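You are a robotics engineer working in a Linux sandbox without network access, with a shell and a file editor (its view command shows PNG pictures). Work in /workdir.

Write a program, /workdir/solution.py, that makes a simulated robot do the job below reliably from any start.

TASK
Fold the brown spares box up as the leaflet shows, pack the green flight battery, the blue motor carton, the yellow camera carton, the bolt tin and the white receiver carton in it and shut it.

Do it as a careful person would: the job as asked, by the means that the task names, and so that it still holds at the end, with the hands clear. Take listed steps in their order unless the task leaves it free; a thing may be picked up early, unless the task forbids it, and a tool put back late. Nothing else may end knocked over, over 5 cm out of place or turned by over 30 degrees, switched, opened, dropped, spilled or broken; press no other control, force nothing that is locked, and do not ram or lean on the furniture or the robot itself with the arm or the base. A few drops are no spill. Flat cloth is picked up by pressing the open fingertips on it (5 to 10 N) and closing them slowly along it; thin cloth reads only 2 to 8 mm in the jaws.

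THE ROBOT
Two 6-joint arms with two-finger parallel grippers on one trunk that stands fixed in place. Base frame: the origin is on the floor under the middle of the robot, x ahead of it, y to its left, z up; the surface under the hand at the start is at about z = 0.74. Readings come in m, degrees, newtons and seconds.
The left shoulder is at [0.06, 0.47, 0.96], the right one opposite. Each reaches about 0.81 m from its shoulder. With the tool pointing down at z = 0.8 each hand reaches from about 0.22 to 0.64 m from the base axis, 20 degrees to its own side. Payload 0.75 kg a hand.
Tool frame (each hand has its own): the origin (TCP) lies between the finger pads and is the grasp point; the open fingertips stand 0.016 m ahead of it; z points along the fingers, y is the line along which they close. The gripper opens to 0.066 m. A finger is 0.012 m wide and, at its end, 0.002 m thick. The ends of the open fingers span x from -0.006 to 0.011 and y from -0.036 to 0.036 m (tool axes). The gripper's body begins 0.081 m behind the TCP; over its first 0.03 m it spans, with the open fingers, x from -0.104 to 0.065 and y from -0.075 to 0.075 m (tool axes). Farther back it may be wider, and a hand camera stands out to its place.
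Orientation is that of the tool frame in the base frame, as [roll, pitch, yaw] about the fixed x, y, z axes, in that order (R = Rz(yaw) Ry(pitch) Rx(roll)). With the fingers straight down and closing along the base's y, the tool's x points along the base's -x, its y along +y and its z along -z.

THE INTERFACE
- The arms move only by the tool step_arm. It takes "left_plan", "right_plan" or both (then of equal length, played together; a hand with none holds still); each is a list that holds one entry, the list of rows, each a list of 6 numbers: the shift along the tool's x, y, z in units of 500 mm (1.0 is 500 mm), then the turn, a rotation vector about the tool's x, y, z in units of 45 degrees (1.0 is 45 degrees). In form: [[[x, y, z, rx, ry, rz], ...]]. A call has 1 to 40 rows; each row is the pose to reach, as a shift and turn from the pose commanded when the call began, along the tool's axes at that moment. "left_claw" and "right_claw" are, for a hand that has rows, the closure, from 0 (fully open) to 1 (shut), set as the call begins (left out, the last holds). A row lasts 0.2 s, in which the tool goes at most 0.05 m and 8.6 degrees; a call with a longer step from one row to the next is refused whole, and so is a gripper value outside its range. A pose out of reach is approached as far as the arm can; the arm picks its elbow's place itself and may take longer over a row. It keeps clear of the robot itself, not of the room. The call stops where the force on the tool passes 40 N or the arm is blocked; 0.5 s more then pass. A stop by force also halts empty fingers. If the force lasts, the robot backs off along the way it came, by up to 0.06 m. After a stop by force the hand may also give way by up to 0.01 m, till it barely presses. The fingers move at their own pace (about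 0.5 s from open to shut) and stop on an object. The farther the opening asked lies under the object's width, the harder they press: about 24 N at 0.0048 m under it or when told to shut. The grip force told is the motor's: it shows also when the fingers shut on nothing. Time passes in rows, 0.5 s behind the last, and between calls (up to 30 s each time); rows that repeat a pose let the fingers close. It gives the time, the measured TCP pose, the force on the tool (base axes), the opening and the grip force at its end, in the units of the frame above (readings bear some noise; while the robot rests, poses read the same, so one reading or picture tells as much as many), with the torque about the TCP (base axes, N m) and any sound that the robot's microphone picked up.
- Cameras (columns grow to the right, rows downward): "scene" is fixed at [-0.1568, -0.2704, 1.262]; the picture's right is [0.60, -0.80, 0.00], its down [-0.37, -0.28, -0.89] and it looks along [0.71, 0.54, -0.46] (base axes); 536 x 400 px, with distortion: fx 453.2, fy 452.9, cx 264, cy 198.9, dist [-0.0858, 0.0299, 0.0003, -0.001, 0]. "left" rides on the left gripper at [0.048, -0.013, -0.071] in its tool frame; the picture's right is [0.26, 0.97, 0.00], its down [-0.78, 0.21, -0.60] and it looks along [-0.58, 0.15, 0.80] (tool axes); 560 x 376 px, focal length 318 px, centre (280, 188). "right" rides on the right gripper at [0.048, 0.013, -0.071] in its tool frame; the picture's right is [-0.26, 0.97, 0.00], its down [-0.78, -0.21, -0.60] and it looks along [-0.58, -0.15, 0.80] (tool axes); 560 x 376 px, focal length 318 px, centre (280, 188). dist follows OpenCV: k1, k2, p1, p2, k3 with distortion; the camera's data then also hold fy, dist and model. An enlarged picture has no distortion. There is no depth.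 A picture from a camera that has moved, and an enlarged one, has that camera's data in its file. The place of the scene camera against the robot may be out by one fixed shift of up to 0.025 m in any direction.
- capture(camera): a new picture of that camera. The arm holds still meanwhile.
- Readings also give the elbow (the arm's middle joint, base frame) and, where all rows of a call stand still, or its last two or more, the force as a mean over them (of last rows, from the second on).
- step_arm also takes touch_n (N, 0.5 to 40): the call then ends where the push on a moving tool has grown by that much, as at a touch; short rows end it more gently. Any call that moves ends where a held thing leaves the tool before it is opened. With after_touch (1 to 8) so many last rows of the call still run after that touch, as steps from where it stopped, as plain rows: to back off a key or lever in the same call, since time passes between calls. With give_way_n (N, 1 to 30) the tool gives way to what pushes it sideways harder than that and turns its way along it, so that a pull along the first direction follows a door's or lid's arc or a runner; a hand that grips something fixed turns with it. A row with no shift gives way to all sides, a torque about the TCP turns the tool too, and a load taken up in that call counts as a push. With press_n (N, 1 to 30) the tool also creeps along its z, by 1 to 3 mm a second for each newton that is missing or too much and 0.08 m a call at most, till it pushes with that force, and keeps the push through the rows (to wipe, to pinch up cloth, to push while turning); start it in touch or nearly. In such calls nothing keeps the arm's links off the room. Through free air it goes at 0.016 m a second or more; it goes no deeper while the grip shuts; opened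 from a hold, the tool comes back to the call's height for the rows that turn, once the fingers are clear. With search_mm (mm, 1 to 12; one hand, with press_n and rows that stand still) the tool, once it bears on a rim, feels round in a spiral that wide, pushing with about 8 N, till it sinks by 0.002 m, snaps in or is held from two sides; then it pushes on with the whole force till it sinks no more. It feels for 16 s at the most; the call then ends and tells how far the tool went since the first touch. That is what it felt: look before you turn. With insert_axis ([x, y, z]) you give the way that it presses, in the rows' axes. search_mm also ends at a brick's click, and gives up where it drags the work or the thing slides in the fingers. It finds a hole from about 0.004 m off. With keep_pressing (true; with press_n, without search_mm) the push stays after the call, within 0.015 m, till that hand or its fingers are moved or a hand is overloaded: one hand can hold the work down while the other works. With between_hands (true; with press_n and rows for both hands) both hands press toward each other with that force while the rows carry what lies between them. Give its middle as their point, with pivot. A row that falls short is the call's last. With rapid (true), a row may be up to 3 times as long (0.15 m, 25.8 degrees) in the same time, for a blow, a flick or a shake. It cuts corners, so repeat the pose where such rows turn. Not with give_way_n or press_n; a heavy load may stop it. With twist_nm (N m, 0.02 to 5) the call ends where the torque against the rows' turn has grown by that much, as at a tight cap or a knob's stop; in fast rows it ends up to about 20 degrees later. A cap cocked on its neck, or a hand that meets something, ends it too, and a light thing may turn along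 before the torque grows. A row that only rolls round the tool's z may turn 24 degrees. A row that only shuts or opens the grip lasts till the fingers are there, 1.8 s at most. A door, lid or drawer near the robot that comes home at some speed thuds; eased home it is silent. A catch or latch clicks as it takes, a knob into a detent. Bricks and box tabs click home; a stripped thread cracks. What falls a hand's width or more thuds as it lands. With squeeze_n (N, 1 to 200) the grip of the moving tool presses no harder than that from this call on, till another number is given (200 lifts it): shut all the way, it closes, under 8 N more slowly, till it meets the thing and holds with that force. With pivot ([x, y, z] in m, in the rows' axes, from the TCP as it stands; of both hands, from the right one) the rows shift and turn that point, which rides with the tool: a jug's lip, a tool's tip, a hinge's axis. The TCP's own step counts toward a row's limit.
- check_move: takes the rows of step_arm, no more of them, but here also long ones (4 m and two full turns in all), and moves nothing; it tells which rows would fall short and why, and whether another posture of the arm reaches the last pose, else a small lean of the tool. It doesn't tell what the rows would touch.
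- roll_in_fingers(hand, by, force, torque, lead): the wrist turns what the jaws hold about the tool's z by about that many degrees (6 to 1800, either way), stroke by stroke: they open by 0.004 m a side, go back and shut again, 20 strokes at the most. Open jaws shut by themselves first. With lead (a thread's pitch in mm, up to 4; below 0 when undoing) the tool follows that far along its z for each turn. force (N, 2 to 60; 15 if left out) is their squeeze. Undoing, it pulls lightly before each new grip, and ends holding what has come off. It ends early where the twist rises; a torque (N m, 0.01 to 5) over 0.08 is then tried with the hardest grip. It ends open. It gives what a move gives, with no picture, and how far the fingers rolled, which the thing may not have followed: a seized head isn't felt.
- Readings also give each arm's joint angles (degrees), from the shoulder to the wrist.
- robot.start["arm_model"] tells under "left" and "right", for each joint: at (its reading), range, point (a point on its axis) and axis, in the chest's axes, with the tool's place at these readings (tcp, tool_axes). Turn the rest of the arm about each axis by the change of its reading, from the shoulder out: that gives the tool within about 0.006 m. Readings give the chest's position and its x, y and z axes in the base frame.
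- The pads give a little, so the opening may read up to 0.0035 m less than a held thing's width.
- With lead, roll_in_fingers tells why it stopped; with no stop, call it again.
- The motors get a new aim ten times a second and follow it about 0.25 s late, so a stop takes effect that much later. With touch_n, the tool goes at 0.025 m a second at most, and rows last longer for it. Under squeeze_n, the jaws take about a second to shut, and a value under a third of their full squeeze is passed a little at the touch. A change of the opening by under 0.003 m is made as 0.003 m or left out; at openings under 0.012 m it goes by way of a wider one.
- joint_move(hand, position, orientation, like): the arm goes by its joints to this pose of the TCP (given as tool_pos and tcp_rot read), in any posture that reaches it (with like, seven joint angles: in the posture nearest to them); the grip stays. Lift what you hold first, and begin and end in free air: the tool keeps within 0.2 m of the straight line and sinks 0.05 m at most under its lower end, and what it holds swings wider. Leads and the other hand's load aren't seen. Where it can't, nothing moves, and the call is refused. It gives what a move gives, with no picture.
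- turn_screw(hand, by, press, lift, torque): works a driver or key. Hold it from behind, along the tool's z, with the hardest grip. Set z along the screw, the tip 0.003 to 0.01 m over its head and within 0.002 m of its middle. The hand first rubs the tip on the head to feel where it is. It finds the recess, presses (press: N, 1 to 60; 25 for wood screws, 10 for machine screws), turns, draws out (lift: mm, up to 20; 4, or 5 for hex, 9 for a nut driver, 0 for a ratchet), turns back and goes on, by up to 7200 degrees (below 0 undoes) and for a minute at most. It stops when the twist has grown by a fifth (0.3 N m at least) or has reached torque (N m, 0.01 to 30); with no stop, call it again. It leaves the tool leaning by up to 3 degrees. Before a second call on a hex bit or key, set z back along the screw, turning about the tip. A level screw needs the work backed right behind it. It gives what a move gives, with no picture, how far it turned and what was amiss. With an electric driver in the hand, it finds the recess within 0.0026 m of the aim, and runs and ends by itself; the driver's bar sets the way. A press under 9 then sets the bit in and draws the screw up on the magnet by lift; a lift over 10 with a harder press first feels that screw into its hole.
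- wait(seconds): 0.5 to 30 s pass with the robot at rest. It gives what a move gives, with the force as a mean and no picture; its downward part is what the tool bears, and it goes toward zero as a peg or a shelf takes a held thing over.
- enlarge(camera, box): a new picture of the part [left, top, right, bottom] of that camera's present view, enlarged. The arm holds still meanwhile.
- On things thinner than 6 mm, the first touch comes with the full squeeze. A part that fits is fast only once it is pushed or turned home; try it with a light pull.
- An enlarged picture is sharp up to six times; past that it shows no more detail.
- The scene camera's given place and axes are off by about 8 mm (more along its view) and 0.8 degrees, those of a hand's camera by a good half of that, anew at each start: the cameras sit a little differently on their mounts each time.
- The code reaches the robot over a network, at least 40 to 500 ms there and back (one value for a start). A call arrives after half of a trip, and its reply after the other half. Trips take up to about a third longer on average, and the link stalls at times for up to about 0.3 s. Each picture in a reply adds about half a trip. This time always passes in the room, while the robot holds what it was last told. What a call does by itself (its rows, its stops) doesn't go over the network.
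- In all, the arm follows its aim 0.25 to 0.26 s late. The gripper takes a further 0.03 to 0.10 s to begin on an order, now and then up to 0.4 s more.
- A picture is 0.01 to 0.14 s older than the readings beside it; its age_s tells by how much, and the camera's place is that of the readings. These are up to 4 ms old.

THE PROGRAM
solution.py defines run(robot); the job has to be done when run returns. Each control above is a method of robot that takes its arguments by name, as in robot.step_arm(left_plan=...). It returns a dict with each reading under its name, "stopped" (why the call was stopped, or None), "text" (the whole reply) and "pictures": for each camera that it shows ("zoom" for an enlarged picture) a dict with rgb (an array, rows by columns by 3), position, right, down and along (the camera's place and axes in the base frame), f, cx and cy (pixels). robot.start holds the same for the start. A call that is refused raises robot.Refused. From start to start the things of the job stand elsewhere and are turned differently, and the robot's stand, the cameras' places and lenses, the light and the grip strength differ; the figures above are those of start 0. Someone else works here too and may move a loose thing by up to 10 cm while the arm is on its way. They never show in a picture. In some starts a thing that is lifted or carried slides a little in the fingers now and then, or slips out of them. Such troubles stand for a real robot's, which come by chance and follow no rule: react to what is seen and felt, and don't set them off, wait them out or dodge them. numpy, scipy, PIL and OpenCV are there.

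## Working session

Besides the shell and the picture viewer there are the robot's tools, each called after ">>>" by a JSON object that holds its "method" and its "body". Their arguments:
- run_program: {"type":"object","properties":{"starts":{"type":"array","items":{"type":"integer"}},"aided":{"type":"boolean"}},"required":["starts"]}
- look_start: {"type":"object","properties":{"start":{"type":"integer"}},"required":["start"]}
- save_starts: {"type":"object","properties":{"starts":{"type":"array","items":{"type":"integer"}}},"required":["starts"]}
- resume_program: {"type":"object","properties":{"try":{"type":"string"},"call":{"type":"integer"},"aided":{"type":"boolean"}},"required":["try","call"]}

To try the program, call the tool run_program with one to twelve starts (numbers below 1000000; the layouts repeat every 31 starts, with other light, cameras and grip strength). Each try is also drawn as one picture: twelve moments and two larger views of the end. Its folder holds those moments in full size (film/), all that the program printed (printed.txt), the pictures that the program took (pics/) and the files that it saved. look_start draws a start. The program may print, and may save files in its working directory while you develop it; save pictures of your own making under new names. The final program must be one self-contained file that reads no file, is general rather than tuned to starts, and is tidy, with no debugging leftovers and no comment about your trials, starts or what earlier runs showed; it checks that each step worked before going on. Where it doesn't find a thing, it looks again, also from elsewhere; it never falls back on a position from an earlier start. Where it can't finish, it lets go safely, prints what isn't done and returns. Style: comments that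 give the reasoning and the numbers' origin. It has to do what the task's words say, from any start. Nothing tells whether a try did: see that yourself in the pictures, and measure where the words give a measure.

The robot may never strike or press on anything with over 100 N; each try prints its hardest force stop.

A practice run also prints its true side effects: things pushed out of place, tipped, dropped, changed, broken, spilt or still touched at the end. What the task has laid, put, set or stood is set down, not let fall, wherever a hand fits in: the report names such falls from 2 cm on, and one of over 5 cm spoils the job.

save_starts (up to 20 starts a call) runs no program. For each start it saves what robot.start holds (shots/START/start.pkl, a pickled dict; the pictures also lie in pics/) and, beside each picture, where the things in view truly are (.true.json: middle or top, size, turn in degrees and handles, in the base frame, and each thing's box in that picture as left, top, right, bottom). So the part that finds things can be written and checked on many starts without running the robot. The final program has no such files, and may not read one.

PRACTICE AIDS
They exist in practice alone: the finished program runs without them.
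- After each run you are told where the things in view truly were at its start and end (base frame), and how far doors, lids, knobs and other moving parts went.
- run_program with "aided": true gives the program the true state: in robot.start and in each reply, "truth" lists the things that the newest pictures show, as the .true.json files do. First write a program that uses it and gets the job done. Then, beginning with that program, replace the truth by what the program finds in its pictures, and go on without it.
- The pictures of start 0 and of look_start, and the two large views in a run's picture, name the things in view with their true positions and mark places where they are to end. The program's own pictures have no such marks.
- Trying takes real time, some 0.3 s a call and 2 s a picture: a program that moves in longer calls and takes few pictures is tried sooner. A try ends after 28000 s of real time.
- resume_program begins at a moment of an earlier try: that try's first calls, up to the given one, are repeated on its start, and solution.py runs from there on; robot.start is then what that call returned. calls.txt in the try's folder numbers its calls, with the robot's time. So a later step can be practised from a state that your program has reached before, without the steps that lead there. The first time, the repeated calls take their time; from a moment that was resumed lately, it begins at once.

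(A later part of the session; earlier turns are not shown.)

>>> {"method": "run_program", "body": {"starts": [0,3,9,12,22,2,4,6,8,10,11,13], "aided": true}}

```text
start 0: the program ran to its end; ended at 2011 s after 953 calls; force stops 0; side effects: none; picture: runs/092_start0/film.png
truly, at the start (base frame, m): brown spares box middle [0.466, 0.405, 0.741], turned 174.0 degrees; green flight battery middle [0.514, -0.094, 0.76], turned -82.0 degrees; brown spares box inside top [0.466, 0.404, 0.743], turned 174.0 degrees; blue motor carton middle [0.384, -0.093, 0.759], turned -81.0 degrees; yellow camera carton middle [0.454, -0.137, 0.759], turned -90.0 degrees; bolt tin middle [0.58, -0.135, 0.756], turned -85.0 degrees; white receiver carton middle [0.618, -0.067, 0.756], turned -91.0 degrees; brown spares box right lid wing middle [0.331, 0.186, 0.741], turned to 0.0 degrees (shut 90.0, open 0.0); brown spares box lid middle [0.443, 0.177, 0.741], turned to 0.0 degrees (shut 90.0, open 0.0); brown spares box right back ear middle [0.333, 0.302, 0.741], turned to 0.0 degrees (shut 90.0, open 0.0); brown spares box lid flap middle [0.432, 0.07, 0.741], turned to 0.0 degrees (shut 90.0, open 0.0); brown spares box back wall middle [0.454, 0.289, 0.741], turned to -0.0 degrees (shut 90.0, open 0.0); brown spares box left lid wing middle [0.554, 0.162, 0.741], turned to 0.0 degrees (shut 90.0, open 0.0); brown spares box left back ear middle [0.576, 0.277, 0.741], turned to 0.0 degrees (shut 90.0, open 0.0); brown spares box right side middle [0.345, 0.418, 0.741], turned to 0.0 degrees (shut 90.0, open 0.0); picking board middle [0.501, -0.107, 0.743], turned -85.0 degrees
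truly, at the end (base frame, m): brown spares box middle [0.413, 0.429, 0.741], turned 178.0 degrees; brown spares box lid middle [0.413, 0.421, 0.803], turned to 86.2 degrees (shut 90.0, open 0.0); brown spares box lid flap middle [0.415, 0.508, 0.792], turned to 91.0 degrees (shut 90.0, open 0.0); brown spares box wall top middle [0.415, 0.517, 0.793], turned to 81.9 degrees (shut 90.0, open 0.0); brown spares box left lid wing middle [0.505, 0.424, 0.783], turned to 89.8 degrees (shut 90.0, open 0.0); brown spares box right lid wing middle [0.32, 0.429, 0.783], turned to 87.9 degrees (shut 90.0, open 0.0); brown spares box left side middle [0.51, 0.426, 0.767], turned to 88.8 degrees (shut 90.0, open 0.0); brown spares box inner wall middle [0.415, 0.514, 0.768], turned to 97.2 degrees (shut 90.0, open 0.0); brown spares box front wall middle [0.415, 0.521, 0.767], turned to 89.5 degrees (shut 90.0, open 0.0); brown spares box back wall middle [0.41, 0.336, 0.767], turned to 87.0 degrees (shut 90.0, open 0.0); brown spares box right side middle [0.316, 0.432, 0.767], turned to 88.8 degrees (shut 90.0, open 0.0); brown spares box right back ear middle [0.342, 0.342, 0.768], turned to 89.4 degrees (shut 90.0, open 0.0); black tray middle [0.489, -0.518, 0.757], turned -90.0 degrees; video goggles middle [0.464, -0.29, 0.766], turned -90.0 degrees; purple antenna middle [0.589, -0.32, 0.773], turned -90.0 degrees; purple antenna middle [0.589, -0.26, 0.773], turned -90.0 degrees
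truly, parts that move: brown spares box right lid wing turns from 90 (shut) to 0 (open) degrees: 0 at the start, -4 to 165.1 on the way, 87.9 at the end; brown spares box lid turns from 90 (shut) to 0 (open) degrees: 0 at the start, -2.4 to 86.4 on the way, 86.2 at the end; brown spares box right back ear turns from 90 (shut) to 0 (open) degrees: 0 at the start, -25.1 to 163.2 on the way, 89.4 at the end; brown spares box lid flap turns from 90 (shut) to 0 (open) degrees: 0 at the start, -0.1 to 125.4 on the way, 91 at the end; brown spares box back wall turns from 90 (shut) to 0 (open) degrees: -0 at the start, -0.4 to 90.5 on the way, 87 at the end; brown spares box left lid wing turns from 90 (shut) to 0 (open) degrees: 0 at the start, -0.1 to 168 on the way, 89.8 at the end; brown spares box left back ear turns from 90 (shut) to 0 (open) degrees: 0 at the start, -34.2 to 167.4 on the way, 89.4 at the end; brown spares box right side turns from 90 (shut) to 0 (open) degrees: 0 at the start, -0.1 to 147.8 on the way, 88.8 at the end

start 3: the program ran to its end; ended at 1767 s after 854 calls; force stops 0; side effects: none; picture: runs/092_start3/film.png
truly, at the start (base frame, m): brown spares box middle [0.49, 0.248, 0.741], turned 178.0 degrees; green flight battery middle [0.527, -0.215, 0.76], turned -75.0 degrees; brown spares box inside top [0.49, 0.246, 0.743], turned 178.0 degrees; blue motor carton middle [0.397, -0.23, 0.759], turned -74.0 degrees; yellow camera carton middle [0.472, -0.266, 0.759], turned -83.0 degrees; bolt tin middle [0.597, -0.248, 0.756], turned -78.0 degrees; white receiver carton middle [0.627, -0.177, 0.756], turned -84.0 degrees; black tray middle [0.489, -0.668, 0.757], turned -90.0 degrees; brown spares box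 right back ear middle [0.365, 0.135, 0.741], turned to 0.0 degrees (shut 90.0, open 0.0); brown spares box right lid wing middle [0.371, 0.019, 0.741], turned to 0.0 degrees (shut 90.0, open 0.0); brown spares box back wall middle [0.486, 0.131, 0.741], turned to -0.0 degrees (shut 90.0, open 0.0); brown spares box lid middle [0.483, 0.019, 0.741], turned to 0.0 degrees (shut 90.0, open 0.0); brown spares box right side middle [0.368, 0.252, 0.741], turned to 0.0 degrees (shut 90.0, open 0.0); brown spares box lid flap middle [0.48, -0.088, 0.741], turned to 0.0 degrees (shut 90.0, open 0.0); video goggles middle [0.465, -0.44, 0.766], turned -90.0 degrees; brown spares box left lid wing middle [0.595, 0.012, 0.741], turned to 0.0 degrees (shut 90.0, open 0.0)
truly, at the end (base frame, m): brown spares box middle [0.422, 0.379, 0.741], turned 174.0 degrees; brown spares box wall top middle [0.431, 0.467, 0.793], turned to 81.8 degrees (shut 90.0, open 0.0); brown spares box lid middle [0.421, 0.372, 0.793], turned to 92.2 degrees (shut 90.0, open 0.0); brown spares box lid flap middle [0.431, 0.459, 0.772], turned to 87.5 degrees (shut 90.0, open 0.0); brown spares box inner wall middle [0.431, 0.463, 0.768], turned to 97.3 degrees (shut 90.0, open 0.0); brown spares box front wall middle [0.432, 0.47, 0.767], turned to 89.5 degrees (shut 90.0, open 0.0); video goggles middle [0.465, -0.44, 0.766], turned -90.0 degrees; brown spares box left side middle [0.518, 0.369, 0.767], turned to 89.2 degrees (shut 90.0, open 0.0); brown spares box right lid wing middle [0.329, 0.385, 0.773], turned to 88.2 degrees (shut 90.0, open 0.0); purple antenna middle [0.589, -0.41, 0.773], turned -90.0 degrees; purple antenna middle [0.589, -0.47, 0.773], turned -90.0 degrees; brown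 spares box right side middle [0.326, 0.39, 0.767], turned to 89.2 degrees (shut 90.0, open 0.0); brown spares box back wall middle [0.412, 0.287, 0.767], turned to 87.6 degrees (shut 90.0, open 0.0); antenna holder middle [0.589, -0.44, 0.749], turned -90.0 degrees; folded orange t-shirt middle [0.495, 0.637, 0.771], turned -90.0 degrees; folded orange t-shirt middle [0.503, 0.638, 0.75], turned -92.0 degrees
truly, parts that move: brown spares box right back ear turns from 90 (shut) to 0 (open) degrees: 0 at the start, -22.4 to 163.9 on the way, 89.7 at the end; brown spares box right lid wing turns from 90 (shut) to 0 (open) degrees: 0 at the start, -0.6 to 166.1 on the way, 88.2 at the end; brown spares box back wall turns from 90 (shut) to 0 (open) degrees: -0 at the start, -0.2 to 90.5 on the way, 87.6 at the end; brown spares box lid turns from 90 (shut) to 0 (open) degrees: 0 at the start, -0.7 to 92.2 on the way, 92.2 at the end; brown spares box right side turns from 90 (shut) to 0 (open) degrees: 0 at the start, -0.1 to 147.4 on the way, 89.2 at the end; brown spares box lid flap turns from 90 (shut) to 0 (open) degrees: 0 at the start, -0.1 to 127.8 on the way, 87.5 at the end; brown spares box left lid wing turns from 90 (shut) to 0 (open) degrees: 0 at the start, -0.1 to 165.1 on the way, 87.8 at the end; brown spares box inner wall turns from 90 (shut) to 0 (open) degrees: -0 at the start, -0 to 109.3 on the way, 97.3 at the end

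start 9: the program ran to its end; ended at 1815 s after 908 calls; force stops 1, the hardest at 48 N; side effects: none; picture: runs/092_start9/film.png
truly, at the start (base frame, m): brown spares box middle [0.375, 0.359, 0.741], turned 179.0 degrees; green flight battery middle [0.493, -0.104, 0.76], turned -94.0 degrees; brown spares box inside top [0.375, 0.357, 0.743], turned 179.0 degrees; blue motor carton middle [0.365, -0.078, 0.759], turned -93.0 degrees; yellow camera carton middle [0.425, -0.135, 0.759], turned -102.0 degrees; bolt tin middle [0.55, -0.157, 0.756], turned -97.0 degrees; white receiver carton middle [0.601, -0.099, 0.756], turned -103.0 degrees; brown spares box back wall middle [0.372, 0.241, 0.741], turned to -0.0 degrees (shut 90.0, open 0.0); brown spares box lid middle [0.37, 0.129, 0.741], turned to 0.0 degrees (shut 90.0, open 0.0); picking board middle [0.478, -0.115, 0.743], turned -97.0 degrees; brown spares box lid flap middle [0.368, 0.022, 0.741], turned to 0.0 degrees (shut 90.0, open 0.0); brown spares box right lid wing middle [0.258, 0.128, 0.741], turned to 0.0 degrees (shut 90.0, open 0.0); brown spares box left lid wing middle [0.482, 0.124, 0.741], turned to 0.0 degrees (shut 90.0, open 0.0); brown spares box right back ear middle [0.25, 0.244, 0.741], turned to 0.0 degrees (shut 90.0, open 0.0); brown spares box left back ear middle [0.494, 0.239, 0.741], turned to 0.0 degrees (shut 90.0, open 0.0); video goggles middle [0.414, -0.34, 0.766], turned -90.0 degrees
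truly, at the end (base frame, m): brown spares box middle [0.414, 0.505, 0.741], turned 180.0 degrees; brown spares box lid middle [0.414, 0.498, 0.792], turned to 92.5 degrees (shut 90.0, open 0.0); brown spares box back wall middle [0.413, 0.412, 0.767], turned to 87.5 degrees (shut 90.0, open 0.0); purple antenna middle [0.539, -0.37, 0.773], turned -90.0 degrees; brown spares box left lid wing middle [0.506, 0.5, 0.772], turned to 89.0 degrees (shut 90.0, open 0.0); brown spares box wall top middle [0.414, 0.593, 0.793], turned to 81.6 degrees (shut 90.0, open 0.0); brown spares box left side middle [0.51, 0.504, 0.767], turned to 89.3 degrees (shut 90.0, open 0.0); brown spares box right back ear middle [0.345, 0.417, 0.767], turned to 89.7 degrees (shut 90.0, open 0.0); video goggles middle [0.414, -0.34, 0.766], turned -90.0 degrees; purple antenna middle [0.539, -0.31, 0.773], turned -90.0 degrees; brown spares box right lid wing middle [0.321, 0.502, 0.772], turned to 88.3 degrees (shut 90.0, open 0.0); brown spares box right side middle [0.317, 0.505, 0.767], turned to 89.3 degrees (shut 90.0, open 0.0); brown spares box inner wall middle [0.414, 0.59, 0.768], turned to 97.5 degrees (shut 90.0, open 0.0); brown spares box front wall middle [0.414, 0.597, 0.767], turned to 89.5 degrees (shut 90.0, open 0.0); black tray middle [0.439, -0.568, 0.757], turned -90.0 degrees; antenna holder middle [0.539, -0.34, 0.749], turned -90.0 degrees
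truly, parts that move: brown spares box back wall turns from 90 (shut) to 0 (open) degrees: -0 at the start, -0.5 to 90.6 on the way, 87.5 at the end; brown spares box lid turns from 90 (shut) to 0 (open) degrees: 0 at the start, -2.2 to 92.5 on the way, 92.5 at the end; brown spares box lid flap turns from 90 (shut) to 0 (open) degrees: 0 at the start, -0.1 to 127.1 on the way, 87.2 at the end; brown spares box right lid wing turns from 90 (shut) to 0 (open) degrees: 0 at the start, -0.1 to 168.5 on the way, 88.3 at the end; brown spares box left lid wing turns from 90 (shut) to 0 (open) degrees: 0 at the start, -0.1 to 168.3 on the way, 89 at the end; brown spares box right back ear turns from 90 (shut) to 0 (open) degrees: 0 at the start, -21.8 to 158.7 on the way, 89.7 at the end; brown spares box left back ear turns from 90 (shut) to 0 (open) degrees: 0 at the start, -26.6 to 162.3 on the way, 89.7 at the end; brown spares box left front ear turns from 90 (shut) to 0 (open) degrees: -0 at the start, -26.4 to 131.3 on the way, 89.6 at the end

start 12: the program ran to its end; ended at 900 s after 447 calls; force stops 0; side effects: none; picture: runs/092_start12/film.png
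truly, at the start (base frame, m): brown spares box middle [0.445, 0.226, 0.741], turned 173.0 degrees; green flight battery middle [0.484, -0.247, 0.76], turned -89.0 degrees; brown spares box inside top [0.445, 0.225, 0.743], turned 173.0 degrees; blue motor carton middle [0.355, -0.23, 0.759], turned -88.0 degrees; yellow camera carton middle [0.419, -0.283, 0.759], turned -97.0 degrees; bolt tin middle [0.544, -0.296, 0.756], turned -92.0 degrees; white receiver carton middle [0.591, -0.234, 0.756], turned -98.0 degrees; picking board middle [0.47, -0.259, 0.743], turned -92.0 degrees; brown spares box right lid wing middle [0.306, 0.009, 0.741], turned to 0.0 degrees (shut 90.0, open 0.0); brown spares box right back ear middle [0.31, 0.125, 0.741], turned to 0.0 degrees (shut 90.0, open 0.0); brown spares box lid flap middle [0.405, -0.108, 0.741], turned to 0.0 degrees (shut 90.0, open 0.0); brown spares box lid middle [0.418, -0.001, 0.741], turned to 0.0 degrees (shut 90.0, open 0.0); brown spares box back wall middle [0.431, 0.11, 0.741], turned to -0.0 degrees (shut 90.0, open 0.0); brown spares box right side middle [0.324, 0.241, 0.741], turned to 0.0 degrees (shut 90.0, open 0.0); video goggles middle [0.415, -0.49, 0.766], turned -90.0 degrees; purple antenna middle [0.539, -0.46, 0.773], turned -90.0 degrees
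truly, at the end (base frame, m): brown spares box middle [0.425, 0.239, 0.742], turned 179.0 degrees; green flight battery middle [0.484, -0.247, 0.76], turned -89.0 degrees; brown spares box inside top [0.425, 0.237, 0.743], turned 179.0 degrees; blue motor carton middle [0.355, -0.23, 0.759], turned -88.0 degrees; yellow camera carton middle [0.419, -0.283, 0.759], turned -97.0 degrees; bolt tin middle [0.544, -0.296, 0.756], turned -92.0 degrees; white receiver carton middle [0.591, -0.234, 0.756], turned -98.0 degrees; brown spares box wall top middle [0.427, 0.327, 0.793], turned to 79.8 degrees (shut 90.0, open 0.0); purple antenna middle [0.539, -0.46, 0.773], turned -90.0 degrees; purple antenna middle [0.539, -0.52, 0.773], turned -90.0 degrees; brown spares box front wall middle [0.427, 0.33, 0.767], turned to 89.5 degrees (shut 90.0, open 0.0); brown spares box inner wall middle [0.427, 0.323, 0.769], turned to 99.3 degrees (shut 90.0, open 0.0); video goggles middle [0.415, -0.49, 0.766], turned -90.0 degrees; brown spares box left front ear middle [0.494, 0.326, 0.768], turned to 89.6 degrees (shut 90.0, open 0.0); folded orange t-shirt middle [0.443, 0.582, 0.771], turned -89.0 degrees; brown spares box right front ear middle [0.359, 0.328, 0.768], turned to 89.6 degrees (shut 90.0, open 0.0)
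truly, parts that move: brown spares box right lid wing turns from 90 (shut) to 0 (open) degrees: 0 at the start, 0 to 0.2 on the way, 0.1 at the end; brown spares box right back ear turns from 90 (shut) to 0 (open) degrees: 0 at the start, -18.7 to 0.1 on the way, -5.7 at the end; brown spares box lid flap turns from 90 (shut) to 0 (open) degrees: 0 at the start, -0.1 to 3.6 on the way, -0 at the end; brown spares box lid turns from 90 (shut) to 0 (open) degrees: 0 at the start, -1.3 to 0.2 on the way, 0 at the end; brown spares box back wall turns from 90 (shut) to 0 (open) degrees: -0 at the start, -0.7 to 0.4 on the way, -0 at the end; brown spares box right side turns from 90 (shut) to 0 (open) degrees: 0 at the start, 0 to 145.6 on the way, 88.7 at the end; brown spares box inner wall turns from 90 (shut) to 0 (open) degrees: -0 at the start, -0 to 110.2 on the way, 99.3 at the end; brown spares box left lid wing turns from 90 (shut) to 0 (open) degrees: 0 at the start, 0 to 0.5 on the way, 0.3 at the end

start 22: the program ran to its end; ended at 1980 s after 967 calls; force stops 1, the hardest at 40 N; side effects: none; picture: runs/092_start22/film.png
truly, at the start (base frame, m): brown spares box middle [0.469, 0.218, 0.741], turned -175.0 degrees; green flight battery middle [0.491, -0.273, 0.76], turned -80.0 degrees; brown spares box inside top [0.469, 0.216, 0.743], turned -175.0 degrees; blue motor carton middle [0.361, -0.277, 0.759], turned -79.0 degrees; yellow camera carton middle [0.432, -0.319, 0.759], turned -88.0 degrees; bolt tin middle [0.558, -0.312, 0.756], turned -83.0 degrees; white receiver carton middle [0.594, -0.243, 0.756], turned -89.0 degrees; brown spares box right back ear middle [0.357, 0.092, 0.741], turned to 0.0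 degrees (shut 90.0, open 0.0); brown spares box right lid wing middle [0.376, -0.023, 0.741], turned to 0.0 degrees (shut 90.0, open 0.0); brown spares box right side middle [0.347, 0.208, 0.741], turned to 0.0 degrees (shut 90.0, open 0.0); brown spares box back wall middle [0.478, 0.101, 0.741], turned to -0.0 degrees (shut 90.0, open 0.0); brown spares box lid middle [0.487, -0.011, 0.741], turned to 0.0 degrees (shut 90.0, open 0.0); picking board middle [0.479, -0.287, 0.743], turned -83.0 degrees; brown spares box lid flap middle [0.496, -0.118, 0.741], turned to 0.0 degrees (shut 90.0, open 0.0); brown spares box right front ear middle [0.338, 0.325, 0.741], turned to -0.0 degrees (shut 90.0, open 0.0); brown spares box left back ear middle [0.6, 0.111, 0.741], turned to 0.0 degrees (shut 90.0, open 0.0)
truly, at the end (base frame, m): brown spares box middle [0.411, 0.347, 0.741], turned 174.0 degrees; green flight battery middle [0.391, 0.385, 0.757], turned -6.0 degrees; brown spares box inside top [0.411, 0.345, 0.743], turned 174.0 degrees; blue motor carton middle [0.461, 0.371, 0.756], turned 173.0 degrees; yellow camera carton middle [0.409, 0.308, 0.756], turned 174.0 degrees; bolt tin middle [0.356, 0.322, 0.753], turned 91.0 degrees; white receiver carton middle [0.364, -0.023, 0.75], turned 0.0 degrees; brown spares box wall top middle [0.421, 0.435, 0.793], turned to 82.6 degrees (shut 90.0, open 0.0); purple antenna middle [0.539, -0.46, 0.773], turned -90.0 degrees; brown spares box inner wall middle [0.42, 0.431, 0.768], turned to 96.6 degrees (shut 90.0, open 0.0); brown spares box front wall middle [0.421, 0.438, 0.767], turned to 89.5 degrees (shut 90.0, open 0.0); brown spares box left front ear middle [0.488, 0.428, 0.768], turned to 89.6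 degrees (shut 90.0, open 0.0); purple antenna middle [0.539, -0.52, 0.773], turned -90.0 degrees; video goggles middle [0.415, -0.49, 0.766], turned -90.0 degrees; brown spares box right front ear middle [0.353, 0.442, 0.768], turned to 89.6 degrees (shut 90.0, open 0.0); brown spares box left side middle [0.508, 0.337, 0.767], turned to 88.8 degrees (shut 90.0, open 0.0)
truly, parts that move: brown spares box right back ear turns from 90 (shut) to 0 (open) degrees: 0 at the start, -20.2 to 162.9 on the way, 88.4 at the end; brown spares box right lid wing turns from 90 (shut) to 0 (open) degrees: 0 at the start, -0.1 to 165.6 on the way, 87.1 at the end; brown spares box right side turns from 90 (shut) to 0 (open) degrees: 0 at the start, -0.1 to 146.3 on the way, 88.8 at the end; brown spares box back wall turns from 90 (shut) to 0 (open) degrees: -0 at the start, -0.3 to 0.3 on the way, 0 at the end; brown spares box lid turns from 90 (shut) to 0 (open) degrees: 0 at the start, -0.8 to 0.6 on the way, -0 at the end; brown spares box lid flap turns from 90 (shut) to 0 (open) degrees: 0 at the start, -0.1 to 122.3 on the way, 62.8 at the end; brown spares box right front ear turns from 90 (shut) to 0 (open) degrees: -0 at the start, -20 to 131.3 on the way, 89.6 at the end; brown spares box left back ear turns from 90 (shut) to 0 (open) degrees: 0 at the start, -27 to 166.1 on the way, 89.9 at the end

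start 2: the program ran to its end; ended at 1733 s after 893 calls; force stops 0; side effects: none; picture: runs/092_start2/film.png
truly, at the start (base frame, m): brown spares box middle [0.437, 0.284, 0.741], turned -179.0 degrees; green flight battery middle [0.487, -0.196, 0.76], turned -83.0 degrees; brown spares box inside top [0.437, 0.282, 0.743], turned -179.0 degrees; blue motor carton middle [0.356, -0.193, 0.759], turned -82.0 degrees; yellow camera carton middle [0.425, -0.239, 0.759], turned -91.0 degrees; bolt tin middle [0.551, -0.238, 0.756], turned -86.0 degrees; white receiver carton middle [0.591, -0.172, 0.756], turned -92.0 degrees; brown spares box right lid wing middle [0.328, 0.05, 0.741], turned to 0.0 degrees (shut 90.0, open 0.0); brown spares box right back ear middle [0.316, 0.166, 0.741], turned to 0.0 degrees (shut 90.0, open 0.0); brown spares box lid middle [0.44, 0.055, 0.741], turned to 0.0 degrees (shut 90.0, open 0.0); brown spares box lid flap middle [0.441, -0.053, 0.741], turned to 0.0 degrees (shut 90.0, open 0.0); brown spares box back wall middle [0.438, 0.167, 0.741], turned to -0.0 degrees (shut 90.0, open 0.0); picking board middle [0.473, -0.209, 0.743], turned -86.0 degrees; brown spares box right side middle [0.315, 0.283, 0.741], turned to 0.0 degrees (shut 90.0, open 0.0); video goggles middle [0.415, -0.39, 0.766], turned -90.0 degrees; purple antenna middle [0.539, -0.36, 0.773], turned -90.0 degrees
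truly, at the end (base frame, m): brown spares box middle [0.428, 0.408, 0.741], turned 176.0 degrees; brown spares box lid middle [0.428, 0.401, 0.791], turned to 93.2 degrees (shut 90.0, open 0.0); brown spares box wall top middle [0.434, 0.497, 0.793], turned to 81.6 degrees (shut 90.0, open 0.0); purple antenna middle [0.539, -0.42, 0.773], turned -90.0 degrees; brown spares box inner wall middle [0.434, 0.493, 0.768], turned to 97.5 degrees (shut 90.0, open 0.0); brown spares box front wall middle [0.434, 0.5, 0.767], turned to 89.5 degrees (shut 90.0, open 0.0); brown spares box left lid wing middle [0.521, 0.398, 0.771], turned to 87.9 degrees (shut 90.0, open 0.0); purple antenna middle [0.539, -0.36, 0.773], turned -90.0 degrees; brown spares box left side middle [0.525, 0.402, 0.767], turned to 89.4 degrees (shut 90.0, open 0.0); video goggles middle [0.415, -0.39, 0.766], turned -90.0 degrees; brown spares box right lid wing middle [0.336, 0.41, 0.771], turned to 87.9 degrees (shut 90.0, open 0.0); brown spares box right side middle [0.332, 0.415, 0.767], turned to 89.4 degrees (shut 90.0, open 0.0); brown spares box back wall middle [0.422, 0.316, 0.767], turned to 87.6 degrees (shut 90.0, open 0.0); brown spares box right back ear middle [0.355, 0.325, 0.767], turned to 89.7 degrees (shut 90.0, open 0.0); antenna holder middle [0.539, -0.39, 0.749], turned -90.0 degrees; black tray middle [0.439, -0.618, 0.757], turned -90.0 degrees
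truly, parts that move: brown spares box right lid wing turns from 90 (shut) to 0 (open) degrees: 0 at the start, -0.1 to 168.1 on the way, 87.9 at the end; brown spares box right back ear turns from 90 (shut) to 0 (open) degrees: 0 at the start, -19.7 to 165.4 on the way, 89.7 at the end; brown spares box lid turns from 90 (shut) to 0 (open) degrees: 0 at the start, -2.8 to 93.2 on the way, 93.2 at the end; brown spares box lid flap turns from 90 (shut) to 0 (open) degrees: 0 at the start, -0.1 to 122.1 on the way, 86.6 at the end; brown spares box back wall turns from 90 (shut) to 0 (open) degrees: -0 at the start, -0.2 to 90.5 on the way, 87.6 at the end; brown spares box right side turns from 90 (shut) to 0 (open) degrees: 0 at the start, -0.1 to 146.1 on the way, 89.4 at the end; brown spares box wall top turns from 90 (shut) to 0 (open) degrees: -0 at the start, -0.1 to 105.3 on the way, 81.6 at the end; brown spares box inner wall turns from 90 (shut) to 0 (open) degrees: -0 at the start, -0 to 109.3 on the way, 97.5 at the end

start 4: the program ran to its end; ended at 1739 s after 917 calls; force stops 0; side effects: none; picture: runs/092_start4/film.png
truly, at the start (base frame, m): brown spares box middle [0.433, 0.398, 0.741], turned -173.0 degrees; green flight battery middle [0.486, -0.074, 0.76], turned -91.0 degrees; brown spares box inside top [0.433, 0.397, 0.743], turned -173.0 degrees; blue motor carton middle [0.357, -0.053, 0.759], turned -90.0 degrees; yellow camera carton middle [0.419, -0.107, 0.759], turned -99.0 degrees; bolt tin middle [0.544, -0.125, 0.756], turned -94.0 degrees; white receiver carton middle [0.593, -0.064, 0.756], turned -100.0 degrees; brown spares box right lid wing middle [0.351, 0.154, 0.741], turned to 0.0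 degrees (shut 90.0, open 0.0); brown spares box right back ear middle [0.327, 0.267, 0.741], turned to 0.0 degrees (shut 90.0, open 0.0); brown spares box lid middle [0.462, 0.171, 0.741], turned to 0.0 degrees (shut 90.0, open 0.0); brown spares box back wall middle [0.448, 0.282, 0.741], turned to -0.0 degrees (shut 90.0, open 0.0); brown spares box lid flap middle [0.475, 0.064, 0.741], turned to 0.0 degrees (shut 90.0, open 0.0); brown spares box right side middle [0.312, 0.383, 0.741], turned to 0.0 degrees (shut 90.0, open 0.0); brown spares box left lid wing middle [0.573, 0.182, 0.741], turned to 0.0 degrees (shut 90.0, open 0.0); picking board middle [0.471, -0.085, 0.743], turned -94.0 degrees; brown spares box left back ear middle [0.569, 0.298, 0.741], turned to 0.0 degrees (shut 90.0, open 0.0)
truly, at the end (base frame, m): brown spares box middle [0.408, 0.442, 0.741], turned 178.0 degrees; brown spares box lid middle [0.408, 0.434, 0.802], turned to 86.8 degrees (shut 90.0, open 0.0); brown spares box left lid wing middle [0.501, 0.437, 0.782], turned to 87.8 degrees (shut 90.0, open 0.0); brown spares box wall top middle [0.411, 0.531, 0.793], turned to 81.6 degrees (shut 90.0, open 0.0); brown spares box left side middle [0.505, 0.439, 0.767], turned to 88.8 degrees (shut 90.0, open 0.0); brown spares box right lid wing middle [0.315, 0.443, 0.782], turned to 87.6 degrees (shut 90.0, open 0.0); brown spares box back wall middle [0.405, 0.35, 0.767], turned to 87.0 degrees (shut 90.0, open 0.0); brown spares box inner wall middle [0.411, 0.527, 0.768], turned to 97.5 degrees (shut 90.0, open 0.0); brown spares box front wall middle [0.411, 0.534, 0.767], turned to 89.5 degrees (shut 90.0, open 0.0); purple antenna middle [0.539, -0.32, 0.773], turned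 -90.0 degrees; brown spares box right back ear middle [0.337, 0.356, 0.768], turned to 89.4 degrees (shut 90.0, open 0.0); brown spares box right side middle [0.311, 0.445, 0.767], turned to 88.8 degrees (shut 90.0, open 0.0); black tray middle [0.439, -0.518, 0.757], turned -90.0 degrees; video goggles middle [0.414, -0.29, 0.766], turned -90.0 degrees; purple antenna middle [0.539, -0.26, 0.773], turned -90.0 degrees; antenna holder middle [0.539, -0.29, 0.749], turned -90.0 degrees
truly, parts that move: brown spares box right lid wing turns from 90 (shut) to 0 (open) degrees: 0 at the start, -0.1 to 167.3 on the way, 87.6 at the end; brown spares box right back ear turns from 90 (shut) to 0 (open) degrees: 0 at the start, -18.5 to 160.9 on the way, 89.4 at the end; brown spares box lid turns from 90 (shut) to 0 (open) degrees: 0 at the start, -2.1 to 87 on the way, 86.8 at the end; brown spares box back wall turns from 90 (shut) to 0 (open) degrees: -0 at the start, -0.3 to 90.5 on the way, 87 at the end; brown spares box lid flap turns from 90 (shut) to 0 (open) degrees: 0 at the start, -0.1 to 119.7 on the way, 90.8 at the end; brown spares box right side turns from 90 (shut) to 0 (open) degrees: 0 at the start, -0.1 to 145.7 on the way, 88.8 at the end; brown spares box left lid wing turns from 90 (shut) to 0 (open) degrees: 0 at the start, -0.1 to 166.8 on the way, 87.8 at the end; brown spares box left back ear turns from 90 (shut) to 0 (open) degrees: 0 at the start, -23.2 to 162.4 on the way, 89.4 at the end

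start 6: the program ran to its end; ended at 337 s after 122 calls; force stops 0; side effects: none; picture: runs/092_start6/film.png
truly, at the start (base frame, m): brown spares box middle [0.454, 0.377, 0.741], turned 167.0 degrees; green flight battery middle [0.484, -0.095, 0.76], turned -89.0 degrees; brown spares box inside top [0.454, 0.375, 0.743], turned 167.0 degrees; blue motor carton middle [0.354, -0.08, 0.759], turned -88.0 degrees; yellow camera carton middle [0.419, -0.132, 0.759], turned -97.0 degrees; bolt tin middle [0.544, -0.144, 0.756], turned -92.0 degrees; white receiver carton middle [0.59, -0.081, 0.756], turned -98.0 degrees; picking board middle [0.469, -0.107, 0.743], turned -92.0 degrees; brown spares box back wall middle [0.428, 0.263, 0.741], turned to -0.0 degrees (shut 90.0, open 0.0); video goggles middle [0.414, -0.29, 0.766], turned -90.0 degrees; brown spares box lid flap middle [0.378, 0.049, 0.741], turned to 0.0 degrees (shut 90.0, open 0.0); brown spares box lid middle [0.402, 0.154, 0.741], turned to 0.0 degrees (shut 90.0, open 0.0); brown spares box right back ear middle [0.309, 0.291, 0.741], turned to 0.0 degrees (shut 90.0, open 0.0); brown spares box left back ear middle [0.547, 0.236, 0.741], turned to 0.0 degrees (shut 90.0, open 0.0); brown spares box right lid wing middle [0.293, 0.176, 0.741], turned to 0.0 degrees (shut 90.0, open 0.0); brown spares box left lid wing middle [0.511, 0.125, 0.741], turned to 0.0 degrees (shut 90.0, open 0.0)
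truly, at the end (base frame, m): brown spares box middle [0.454, 0.377, 0.741], turned 167.0 degrees; green flight battery middle [0.484, -0.095, 0.76], turned -89.0 degrees; brown spares box inside top [0.454, 0.375, 0.743], turned 167.0 degrees; blue motor carton middle [0.354, -0.08, 0.759], turned -88.0 degrees; yellow camera carton middle [0.419, -0.132, 0.759], turned -97.0 degrees; bolt tin middle [0.544, -0.144, 0.756], turned -92.0 degrees; white receiver carton middle [0.59, -0.081, 0.756], turned -98.0 degrees; purple antenna middle [0.539, -0.32, 0.773], turned -90.0 degrees; black tray middle [0.439, -0.518, 0.757], turned -90.0 degrees; brown spares box front wall middle [0.481, 0.491, 0.741], turned to -0.0 degrees (shut 90.0, open 0.0); video goggles middle [0.414, -0.29, 0.766], turned -90.0 degrees; brown spares box wall top middle [0.487, 0.519, 0.741], turned to -0.0 degrees (shut 90.0, open 0.0); purple antenna middle [0.539, -0.26, 0.773], turned -90.0 degrees; brown spares box right side middle [0.335, 0.405, 0.741], turned to 0.0 degrees (shut 90.0, open 0.0); brown spares box right front ear middle [0.362, 0.519, 0.741], turned to -0.0 degrees (shut 90.0, open 0.0); brown spares box inner wall middle [0.494, 0.547, 0.741], turned to -0.0 degrees (shut 90.0, open 0.0)
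truly, parts that move: brown spares box back wall turns from 90 (shut) to 0 (open) degrees: -0 at the start, -0 to -0 on the way, -0 at the end; brown spares box lid flap turns from 90 (shut) to 0 (open) degrees: 0 at the start, 0 to 0 on the way, 0 at the end; brown spares box lid turns from 90 (shut) to 0 (open) degrees: 0 at the start, 0 to 0 on the way, 0 at the end; brown spares box right back ear turns from 90 (shut) to 0 (open) degrees: 0 at the start, 0 to 0 on the way, 0 at the end; brown spares box left back ear turns from 90 (shut) to 0 (open) degrees: 0 at the start, 0 to 0 on the way, 0 at the end; brown spares box right lid wing turns from 90 (shut) to 0 (open) degrees: 0 at the start, 0 to 0 on the way, 0 at the end; brown spares box left lid wing turns from 90 (shut) to 0 (open) degrees: 0 at the start, 0 to 0 on the way, 0 at the end; brown spares box front wall turns from 90 (shut) to 0 (open) degrees: -0 at the start, -0 to -0 on the way, -0 at the end

start 8: the program ran to its end; ended at 2061 s after 886 calls; force stops 0; side effects: none; picture: runs/092_start8/film.png
truly, at the start (base frame, m): brown spares box middle [0.432, 0.313, 0.741], turned -171.0 degrees; green flight battery middle [0.473, -0.166, 0.76], turned -96.0 degrees; brown spares box inside top [0.433, 0.311, 0.743], turned -171.0 degrees; blue motor carton middle [0.346, -0.134, 0.759], turned -95.0 degrees; yellow camera carton middle [0.403, -0.194, 0.759], turned -104.0 degrees; bolt tin middle [0.527, -0.221, 0.756], turned -99.0 degrees; white receiver carton middle [0.58, -0.164, 0.756], turned -105.0 degrees; brown spares box right back ear middle [0.33, 0.179, 0.741], turned to 0.0 degrees (shut 90.0, open 0.0); brown spares box back wall middle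 [0.451, 0.197, 0.741], turned to -0.0 degrees (shut 90.0, open 0.0); brown spares box right side middle [0.312, 0.294, 0.741], turned to 0.0 degrees (shut 90.0, open 0.0); brown spares box right lid wing middle [0.358, 0.066, 0.741], turned to 0.0 degrees (shut 90.0, open 0.0); brown spares box lid middle [0.468, 0.087, 0.741], turned to 0.0 degrees (shut 90.0, open 0.0); brown spares box left back ear middle [0.571, 0.217, 0.741], turned to 0.0 degrees (shut 90.0, open 0.0); picking board middle [0.457, -0.176, 0.743], turned -99.0 degrees; brown spares box left side middle [0.553, 0.332, 0.741], turned to 0.0 degrees (shut 90.0, open 0.0); brown spares box right front ear middle [0.294, 0.41, 0.741], turned to -0.0 degrees (shut 90.0, open 0.0)
truly, at the end (base frame, m): brown spares box middle [0.42, 0.425, 0.741], turned 178.0 degrees; brown spares box lid middle [0.419, 0.417, 0.792], turned to 92.9 degrees (shut 90.0, open 0.0); brown spares box wall top middle [0.423, 0.513, 0.793], turned to 82.7 degrees (shut 90.0, open 0.0); purple antenna middle [0.539, -0.42, 0.773], turned -90.0 degrees; brown spares box left lid wing middle [0.512, 0.417, 0.772], turned to 89.6 degrees (shut 90.0, open 0.0); brown spares box lid flap middle [0.423, 0.505, 0.77], turned to 86.9 degrees (shut 90.0, open 0.0); brown spares box inner wall middle [0.423, 0.509, 0.768], turned to 96.4 degrees (shut 90.0, open 0.0); purple antenna middle [0.539, -0.36, 0.773], turned -90.0 degrees; brown spares box left side middle [0.516, 0.421, 0.767], turned to 89.3 degrees (shut 90.0, open 0.0); brown spares box front wall middle [0.423, 0.516, 0.767], turned to 89.5 degrees (shut 90.0, open 0.0); video goggles middle [0.415, -0.39, 0.766], turned -90.0 degrees; brown spares box right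 lid wing middle [0.327, 0.424, 0.772], turned to 89.0 degrees (shut 90.0, open 0.0); brown spares box back wall middle [0.416, 0.332, 0.767], turned to 87.6 degrees (shut 90.0, open 0.0); brown spares box right side middle [0.323, 0.428, 0.767], turned to 89.3 degrees (shut 90.0, open 0.0); brown spares box right back ear middle [0.348, 0.339, 0.767], turned to 89.7 degrees (shut 90.0, open 0.0); antenna holder middle [0.539, -0.39, 0.749], turned -90.0 degrees
truly, parts that move: brown spares box right back ear turns from 90 (shut) to 0 (open) degrees: 0 at the start, -23.5 to 163.1 on the way, 89.7 at the end; brown spares box back wall turns from 90 (shut) to 0 (open) degrees: -0 at the start, -0.1 to 90.5 on the way, 87.6 at the end; brown spares box right side turns from 90 (shut) to 0 (open) degrees: 0 at the start, -0.1 to 147.5 on the way, 89.3 at the end; brown spares box right lid wing turns from 90 (shut) to 0 (open) degrees: 0 at the start, -0.1 to 165.5 on the way, 89 at the end; brown spares box lid turns from 90 (shut) to 0 (open) degrees: 0 at the start, -2.5 to 92.9 on the way, 92.9 at the end; brown spares box left back ear turns from 90 (shut) to 0 (open) degrees: 0 at the start, -29.1 to 164.4 on the way, 89.7 at the end; brown spares box left side turns from 90 (shut) to 0 (open) degrees: 0 at the start, -0.1 to 149.5 on the way, 89.3 at the end; brown spares box right front ear turns from 90 (shut) to 0 (open) degrees: -0 at the start, -23.3 to 131.9 on the way, 89.6 at the end

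start 10: the program ran to its end; ended at 1865 s after 981 calls; force stops 0; side effects: none; picture: runs/092_start10/film.png
truly, at the start (base frame, m): brown spares box middle [0.48, 0.262, 0.741], turned 171.0 degrees; green flight battery middle [0.472, -0.163, 0.76], turned -76.0 degrees; brown spares box inside top [0.48, 0.261, 0.743], turned 171.0 degrees; blue motor carton middle [0.343, -0.176, 0.759], turned -75.0 degrees; yellow camera carton middle [0.417, -0.213, 0.759], turned -84.0 degrees; bolt tin middle [0.542, -0.198, 0.756], turned -79.0 degrees; white receiver carton middle [0.573, -0.127, 0.756], turned -85.0 degrees; brown spares box right back ear middle [0.342, 0.166, 0.741], turned to 0.0 degrees (shut 90.0, open 0.0); brown spares box back wall middle [0.462, 0.146, 0.741], turned to -0.0 degrees (shut 90.0, open 0.0); brown spares box right lid wing middle [0.333, 0.05, 0.741], turned to 0.0 degrees (shut 90.0, open 0.0); brown spares box right side middle [0.359, 0.281, 0.741], turned to 0.0 degrees (shut 90.0, open 0.0); brown spares box lid middle [0.445, 0.036, 0.741], turned to 0.0 degrees (shut 90.0, open 0.0); brown spares box left back ear middle [0.583, 0.128, 0.741], turned to 0.0 degrees (shut 90.0, open 0.0); picking board middle [0.461, -0.178, 0.743], turned -79.0 degrees; brown spares box left lid wing middle [0.555, 0.015, 0.741], turned to 0.0 degrees (shut 90.0, open 0.0); brown spares box left side middle [0.601, 0.243, 0.741], turned to 0.0 degrees (shut 90.0, open 0.0)
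truly, at the end (base frame, m): brown spares box middle [0.425, 0.409, 0.741], turned 177.0 degrees; brown spares box lid middle [0.425, 0.401, 0.802], turned to 86.7 degrees (shut 90.0, open 0.0); brown spares box wall top middle [0.43, 0.497, 0.793], turned to 82.2 degrees (shut 90.0, open 0.0); brown spares box left lid wing middle [0.518, 0.401, 0.783], turned to 87.6 degrees (shut 90.0, open 0.0); purple antenna middle [0.539, -0.42, 0.773], turned -90.0 degrees; brown spares box inner wall middle [0.43, 0.493, 0.768], turned to 96.9 degrees (shut 90.0, open 0.0); brown spares box right lid wing middle [0.332, 0.411, 0.783], turned to 87.6 degrees (shut 90.0, open 0.0); brown spares box front wall middle [0.43, 0.501, 0.767], turned to 89.5 degrees (shut 90.0, open 0.0); purple antenna middle [0.539, -0.36, 0.773], turned -90.0 degrees; brown spares box left side middle [0.522, 0.404, 0.767], turned to 88.8 degrees (shut 90.0, open 0.0); video goggles middle [0.415, -0.39, 0.766], turned -90.0 degrees; brown spares box right front ear middle [0.362, 0.501, 0.768], turned to 89.6 degrees (shut 90.0, open 0.0); brown spares box right side middle [0.328, 0.414, 0.767], turned to 88.8 degrees (shut 90.0, open 0.0); brown spares box back wall middle [0.42, 0.316, 0.767], turned to 87.0 degrees (shut 90.0, open 0.0); brown spares box right back ear middle [0.352, 0.324, 0.768], turned to 89.4 degrees (shut 90.0, open 0.0); antenna holder middle [0.539, -0.39, 0.749], turned -90.0 degrees
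truly, parts that move: brown spares box right back ear turns from 90 (shut) to 0 (open) degrees: 0 at the start, -20.4 to 158.9 on the way, 89.4 at the end; brown spares box back wall turns from 90 (shut) to 0 (open) degrees: -0 at the start, -0.1 to 90.5 on the way, 87 at the end; brown spares box right lid wing turns from 90 (shut) to 0 (open) degrees: 0 at the start, -0.1 to 168.2 on the way, 87.6 at the end; brown spares box right side turns from 90 (shut) to 0 (open) degrees: 0 at the start, -0.1 to 146.6 on the way, 88.8 at the end; brown spares box lid turns from 90 (shut) to 0 (open) degrees: 0 at the start, -2.4 to 87 on the way, 86.7 at the end; brown spares box left back ear turns from 90 (shut) to 0 (open) degrees: 0 at the start, -17.3 to 167.8 on the way, 89.4 at the end; brown spares box left lid wing turns from 90 (shut) to 0 (open) degrees: 0 at the start, -0.1 to 165.1 on the way, 87.6 at the end; brown spares box left side turns from 90 (shut) to 0 (open) degrees: 0 at the start, -0.1 to 145.3 on the way, 88.8 at the end

start 11: the program ran to its end; ended at 2063 s after 864 calls; force stops 0; side effects: none; picture: runs/092_start11/film.png
truly, at the start (base frame, m): brown spares box middle [0.441, 0.308, 0.741], turned 162.0 degrees; green flight battery middle [0.465, -0.131, 0.76], turned -78.0 degrees; brown spares box inside top [0.441, 0.307, 0.743], turned 162.0 degrees; blue motor carton middle [0.335, -0.141, 0.759], turned -77.0 degrees; yellow camera carton middle [0.408, -0.179, 0.759], turned -86.0 degrees; bolt tin middle [0.534, -0.167, 0.756], turned -81.0 degrees; white receiver carton middle [0.567, -0.097, 0.756], turned -87.0 degrees; brown spares box back wall middle [0.406, 0.197, 0.741], turned to -0.0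 degrees (shut 90.0, open 0.0); brown spares box lid middle [0.372, 0.09, 0.741], turned to 0.0 degrees (shut 90.0, open 0.0); brown spares box right back ear middle [0.29, 0.234, 0.741], turned to 0.0 degrees (shut 90.0, open 0.0); brown spares box right lid wing middle [0.264, 0.121, 0.741], turned to 0.0 degrees (shut 90.0, open 0.0); brown spares box left back ear middle [0.522, 0.16, 0.741], turned to 0.0 degrees (shut 90.0, open 0.0); brown spares box left lid wing middle [0.478, 0.053, 0.741], turned to 0.0 degrees (shut 90.0, open 0.0); brown spares box right side middle [0.325, 0.345, 0.741], turned to 0.0 degrees (shut 90.0, open 0.0); brown spares box lid flap middle [0.339, -0.013, 0.741], turned to 0.0 degrees (shut 90.0, open 0.0); brown spares box left side middle [0.558, 0.271, 0.741], turned to 0.0 degrees (shut 90.0, open 0.0)
truly, at the end (base frame, m): brown spares box middle [0.408, 0.433, 0.741], turned 177.0 degrees; brown spares box lid middle [0.408, 0.426, 0.793], turned to 92.4 degrees (shut 90.0, open 0.0); brown spares box wall top middle [0.413, 0.521, 0.793], turned to 83.7 degrees (shut 90.0, open 0.0); brown spares box left lid wing middle [0.501, 0.425, 0.773], turned to 89.0 degrees (shut 90.0, open 0.0); purple antenna middle [0.539, -0.37, 0.773], turned -90.0 degrees; brown spares box left side middle [0.505, 0.428, 0.767], turned to 89.2 degrees (shut 90.0, open 0.0); brown spares box inner wall middle [0.412, 0.517, 0.768], turned to 95.4 degrees (shut 90.0, open 0.0); brown spares box front wall middle [0.413, 0.524, 0.767], turned to 89.5 degrees (shut 90.0, open 0.0); brown spares box back wall middle [0.404, 0.34, 0.767], turned to 87.5 degrees (shut 90.0, open 0.0); brown spares box right lid wing middle [0.316, 0.433,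 0.773], turned to 89.1 degrees (shut 90.0, open 0.0); video goggles middle [0.414, -0.34, 0.766], turned -90.0 degrees; purple antenna middle [0.539, -0.31, 0.773], turned -90.0 degrees; brown spares box right side middle [0.312, 0.437, 0.767], turned to 89.2 degrees (shut 90.0, open 0.0); brown spares box right back ear middle [0.336, 0.348, 0.767], turned to 89.5 degrees (shut 90.0, open 0.0); black tray middle [0.439, -0.568, 0.757], turned -90.0 degrees; antenna holder middle [0.539, -0.34, 0.749], turned -90.0 degrees
truly, parts that move: brown spares box back wall turns from 90 (shut) to 0 (open) degrees: -0 at the start, -0.2 to 90.5 on the way, 87.5 at the end; brown spares box lid turns from 90 (shut) to 0 (open) degrees: 0 at the start, -1.2 to 92.4 on the way, 92.4 at the end; brown spares box right back ear turns from 90 (shut) to 0 (open) degrees: 0 at the start, -26.9 to 162.8 on the way, 89.5 at the end; brown spares box right lid wing turns from 90 (shut) to 0 (open) degrees: 0 at the start, -0.1 to 166.4 on the way, 89.1 at the end; brown spares box left back ear turns from 90 (shut) to 0 (open) degrees: 0 at the start, -21 to 164.7 on the way, 89.6 at the end; brown spares box left lid wing turns from 90 (shut) to 0 (open) degrees: 0 at the start, -0.1 to 166.4 on the way, 89 at the end; brown spares box right side turns from 90 (shut) to 0 (open) degrees: 0 at the start, -0.1 to 148.6 on the way, 89.2 at the end; brown spares box lid flap turns from 90 (shut) to 0 (open) degrees: 0 at the start, -0.1 to 123.6 on the way, 87.3 at the end

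start 13: the program ran to its end; ended at 1268 s after 689 calls; force stops 0; side effects: none; picture: runs/092_start13/film.png
truly, at the start (base frame, m): brown spares box middle [0.512, 0.321, 0.741], turned 156.0 degrees; green flight battery middle [0.456, -0.187, 0.76], turned 92.0 degrees; brown spares box inside top [0.511, 0.32, 0.743], turned 156.0 degrees; blue motor carton middle [0.586, -0.201, 0.759], turned 93.0 degrees; yellow camera carton middle [0.521, -0.15, 0.759], turned 84.0 degrees; bolt tin middle [0.395, -0.14, 0.756], turned 89.0 degrees; white receiver carton middle [0.35, -0.203, 0.756], turned 83.0 degrees; brown spares box right lid wing middle [0.315, 0.154, 0.741], turned to 0.0 degrees (shut 90.0, open 0.0); brown spares box lid flap middle [0.375, 0.014, 0.741], turned to 0.0 degrees (shut 90.0, open 0.0); picking board middle [0.47, -0.175, 0.743], turned 89.0 degrees; brown spares box lid middle [0.419, 0.112, 0.741], turned to 0.0 degrees (shut 90.0, open 0.0); brown spares box right back ear middle [0.353, 0.264, 0.741], turned to 0.0 degrees (shut 90.0, open 0.0); brown spares box back wall middle [0.464, 0.214, 0.741], turned to -0.0 degrees (shut 90.0, open 0.0); brown spares box left lid wing middle [0.52, 0.063, 0.741], turned to 0.0 degrees (shut 90.0, open 0.0); video goggles middle [0.465, -0.39, 0.766], turned -90.0 degrees; brown spares box right side middle [0.4, 0.371, 0.741], turned to 0.0 degrees (shut 90.0, open 0.0)
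truly, at the end (base frame, m): brown spares box middle [0.422, 0.418, 0.742], turned 177.0 degrees; green flight battery middle [0.456, -0.187, 0.76], turned 92.0 degrees; brown spares box inside top [0.422, 0.416, 0.743], turned 177.0 degrees; blue motor carton middle [0.586, -0.201, 0.759], turned 93.0 degrees; yellow camera carton middle [0.52, -0.15, 0.759], turned 84.0 degrees; bolt tin middle [0.395, -0.14, 0.756], turned 89.0 degrees; white receiver carton middle [0.359, -0.001, 0.75], turned -91.0 degrees; brown spares box wall top middle [0.427, 0.506, 0.793], turned to 82.1 degrees (shut 90.0, open 0.0); brown spares box inner wall middle [0.427, 0.502, 0.768], turned to 97.0 degrees (shut 90.0, open 0.0); video goggles middle [0.465, -0.39, 0.766], turned -90.0 degrees; brown spares box front wall middle [0.428, 0.509, 0.767], turned to 89.5 degrees (shut 90.0, open 0.0); brown spares box left side middle [0.519, 0.412, 0.767], turned to 88.8 degrees (shut 90.0, open 0.0); brown spares box left front ear middle [0.495, 0.502, 0.768], turned to 89.6 degrees (shut 90.0, open 0.0); brown spares box right front ear middle [0.36, 0.51, 0.768], turned to 89.6 degrees (shut 90.0, open 0.0); purple antenna middle [0.589, -0.42, 0.773], turned -90.0 degrees; brown spares box right side middle [0.325, 0.424, 0.767], turned to 88.8 degrees (shut 90.0, open 0.0)
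truly, parts that move: brown spares box right lid wing turns from 90 (shut) to 0 (open) degrees: 0 at the start, -1.8 to 167.3 on the way, 87.5 at the end; brown spares box lid flap turns from 90 (shut) to 0 (open) degrees: 0 at the start, -0.1 to 122.5 on the way, 63.1 at the end; brown spares box lid turns from 90 (shut) to 0 (open) degrees: 0 at the start, -3.3 to 0.5 on the way, 0 at the end; brown spares box right back ear turns from 90 (shut) to 0 (open) degrees: 0 at the start, -20.4 to 160.5 on the way, 87.3 at the end; brown spares box back wall turns from 90 (shut) to 0 (open) degrees: -0 at the start, -0.4 to 0.3 on the way, -0 at the end; brown spares box left lid wing turns from 90 (shut) to 0 (open) degrees: 0 at the start, -0.1 to 165 on the way, 86.3 at the end; brown spares box right side turns from 90 (shut) to 0 (open) degrees: 0 at the start, -0.1 to 146.6 on the way, 88.8 at the end; brown spares box right front ear turns from 90 (shut) to 0 (open) degrees: -0 at the start, -20.2 to 131.9 on the way, 89.6 at the end
```

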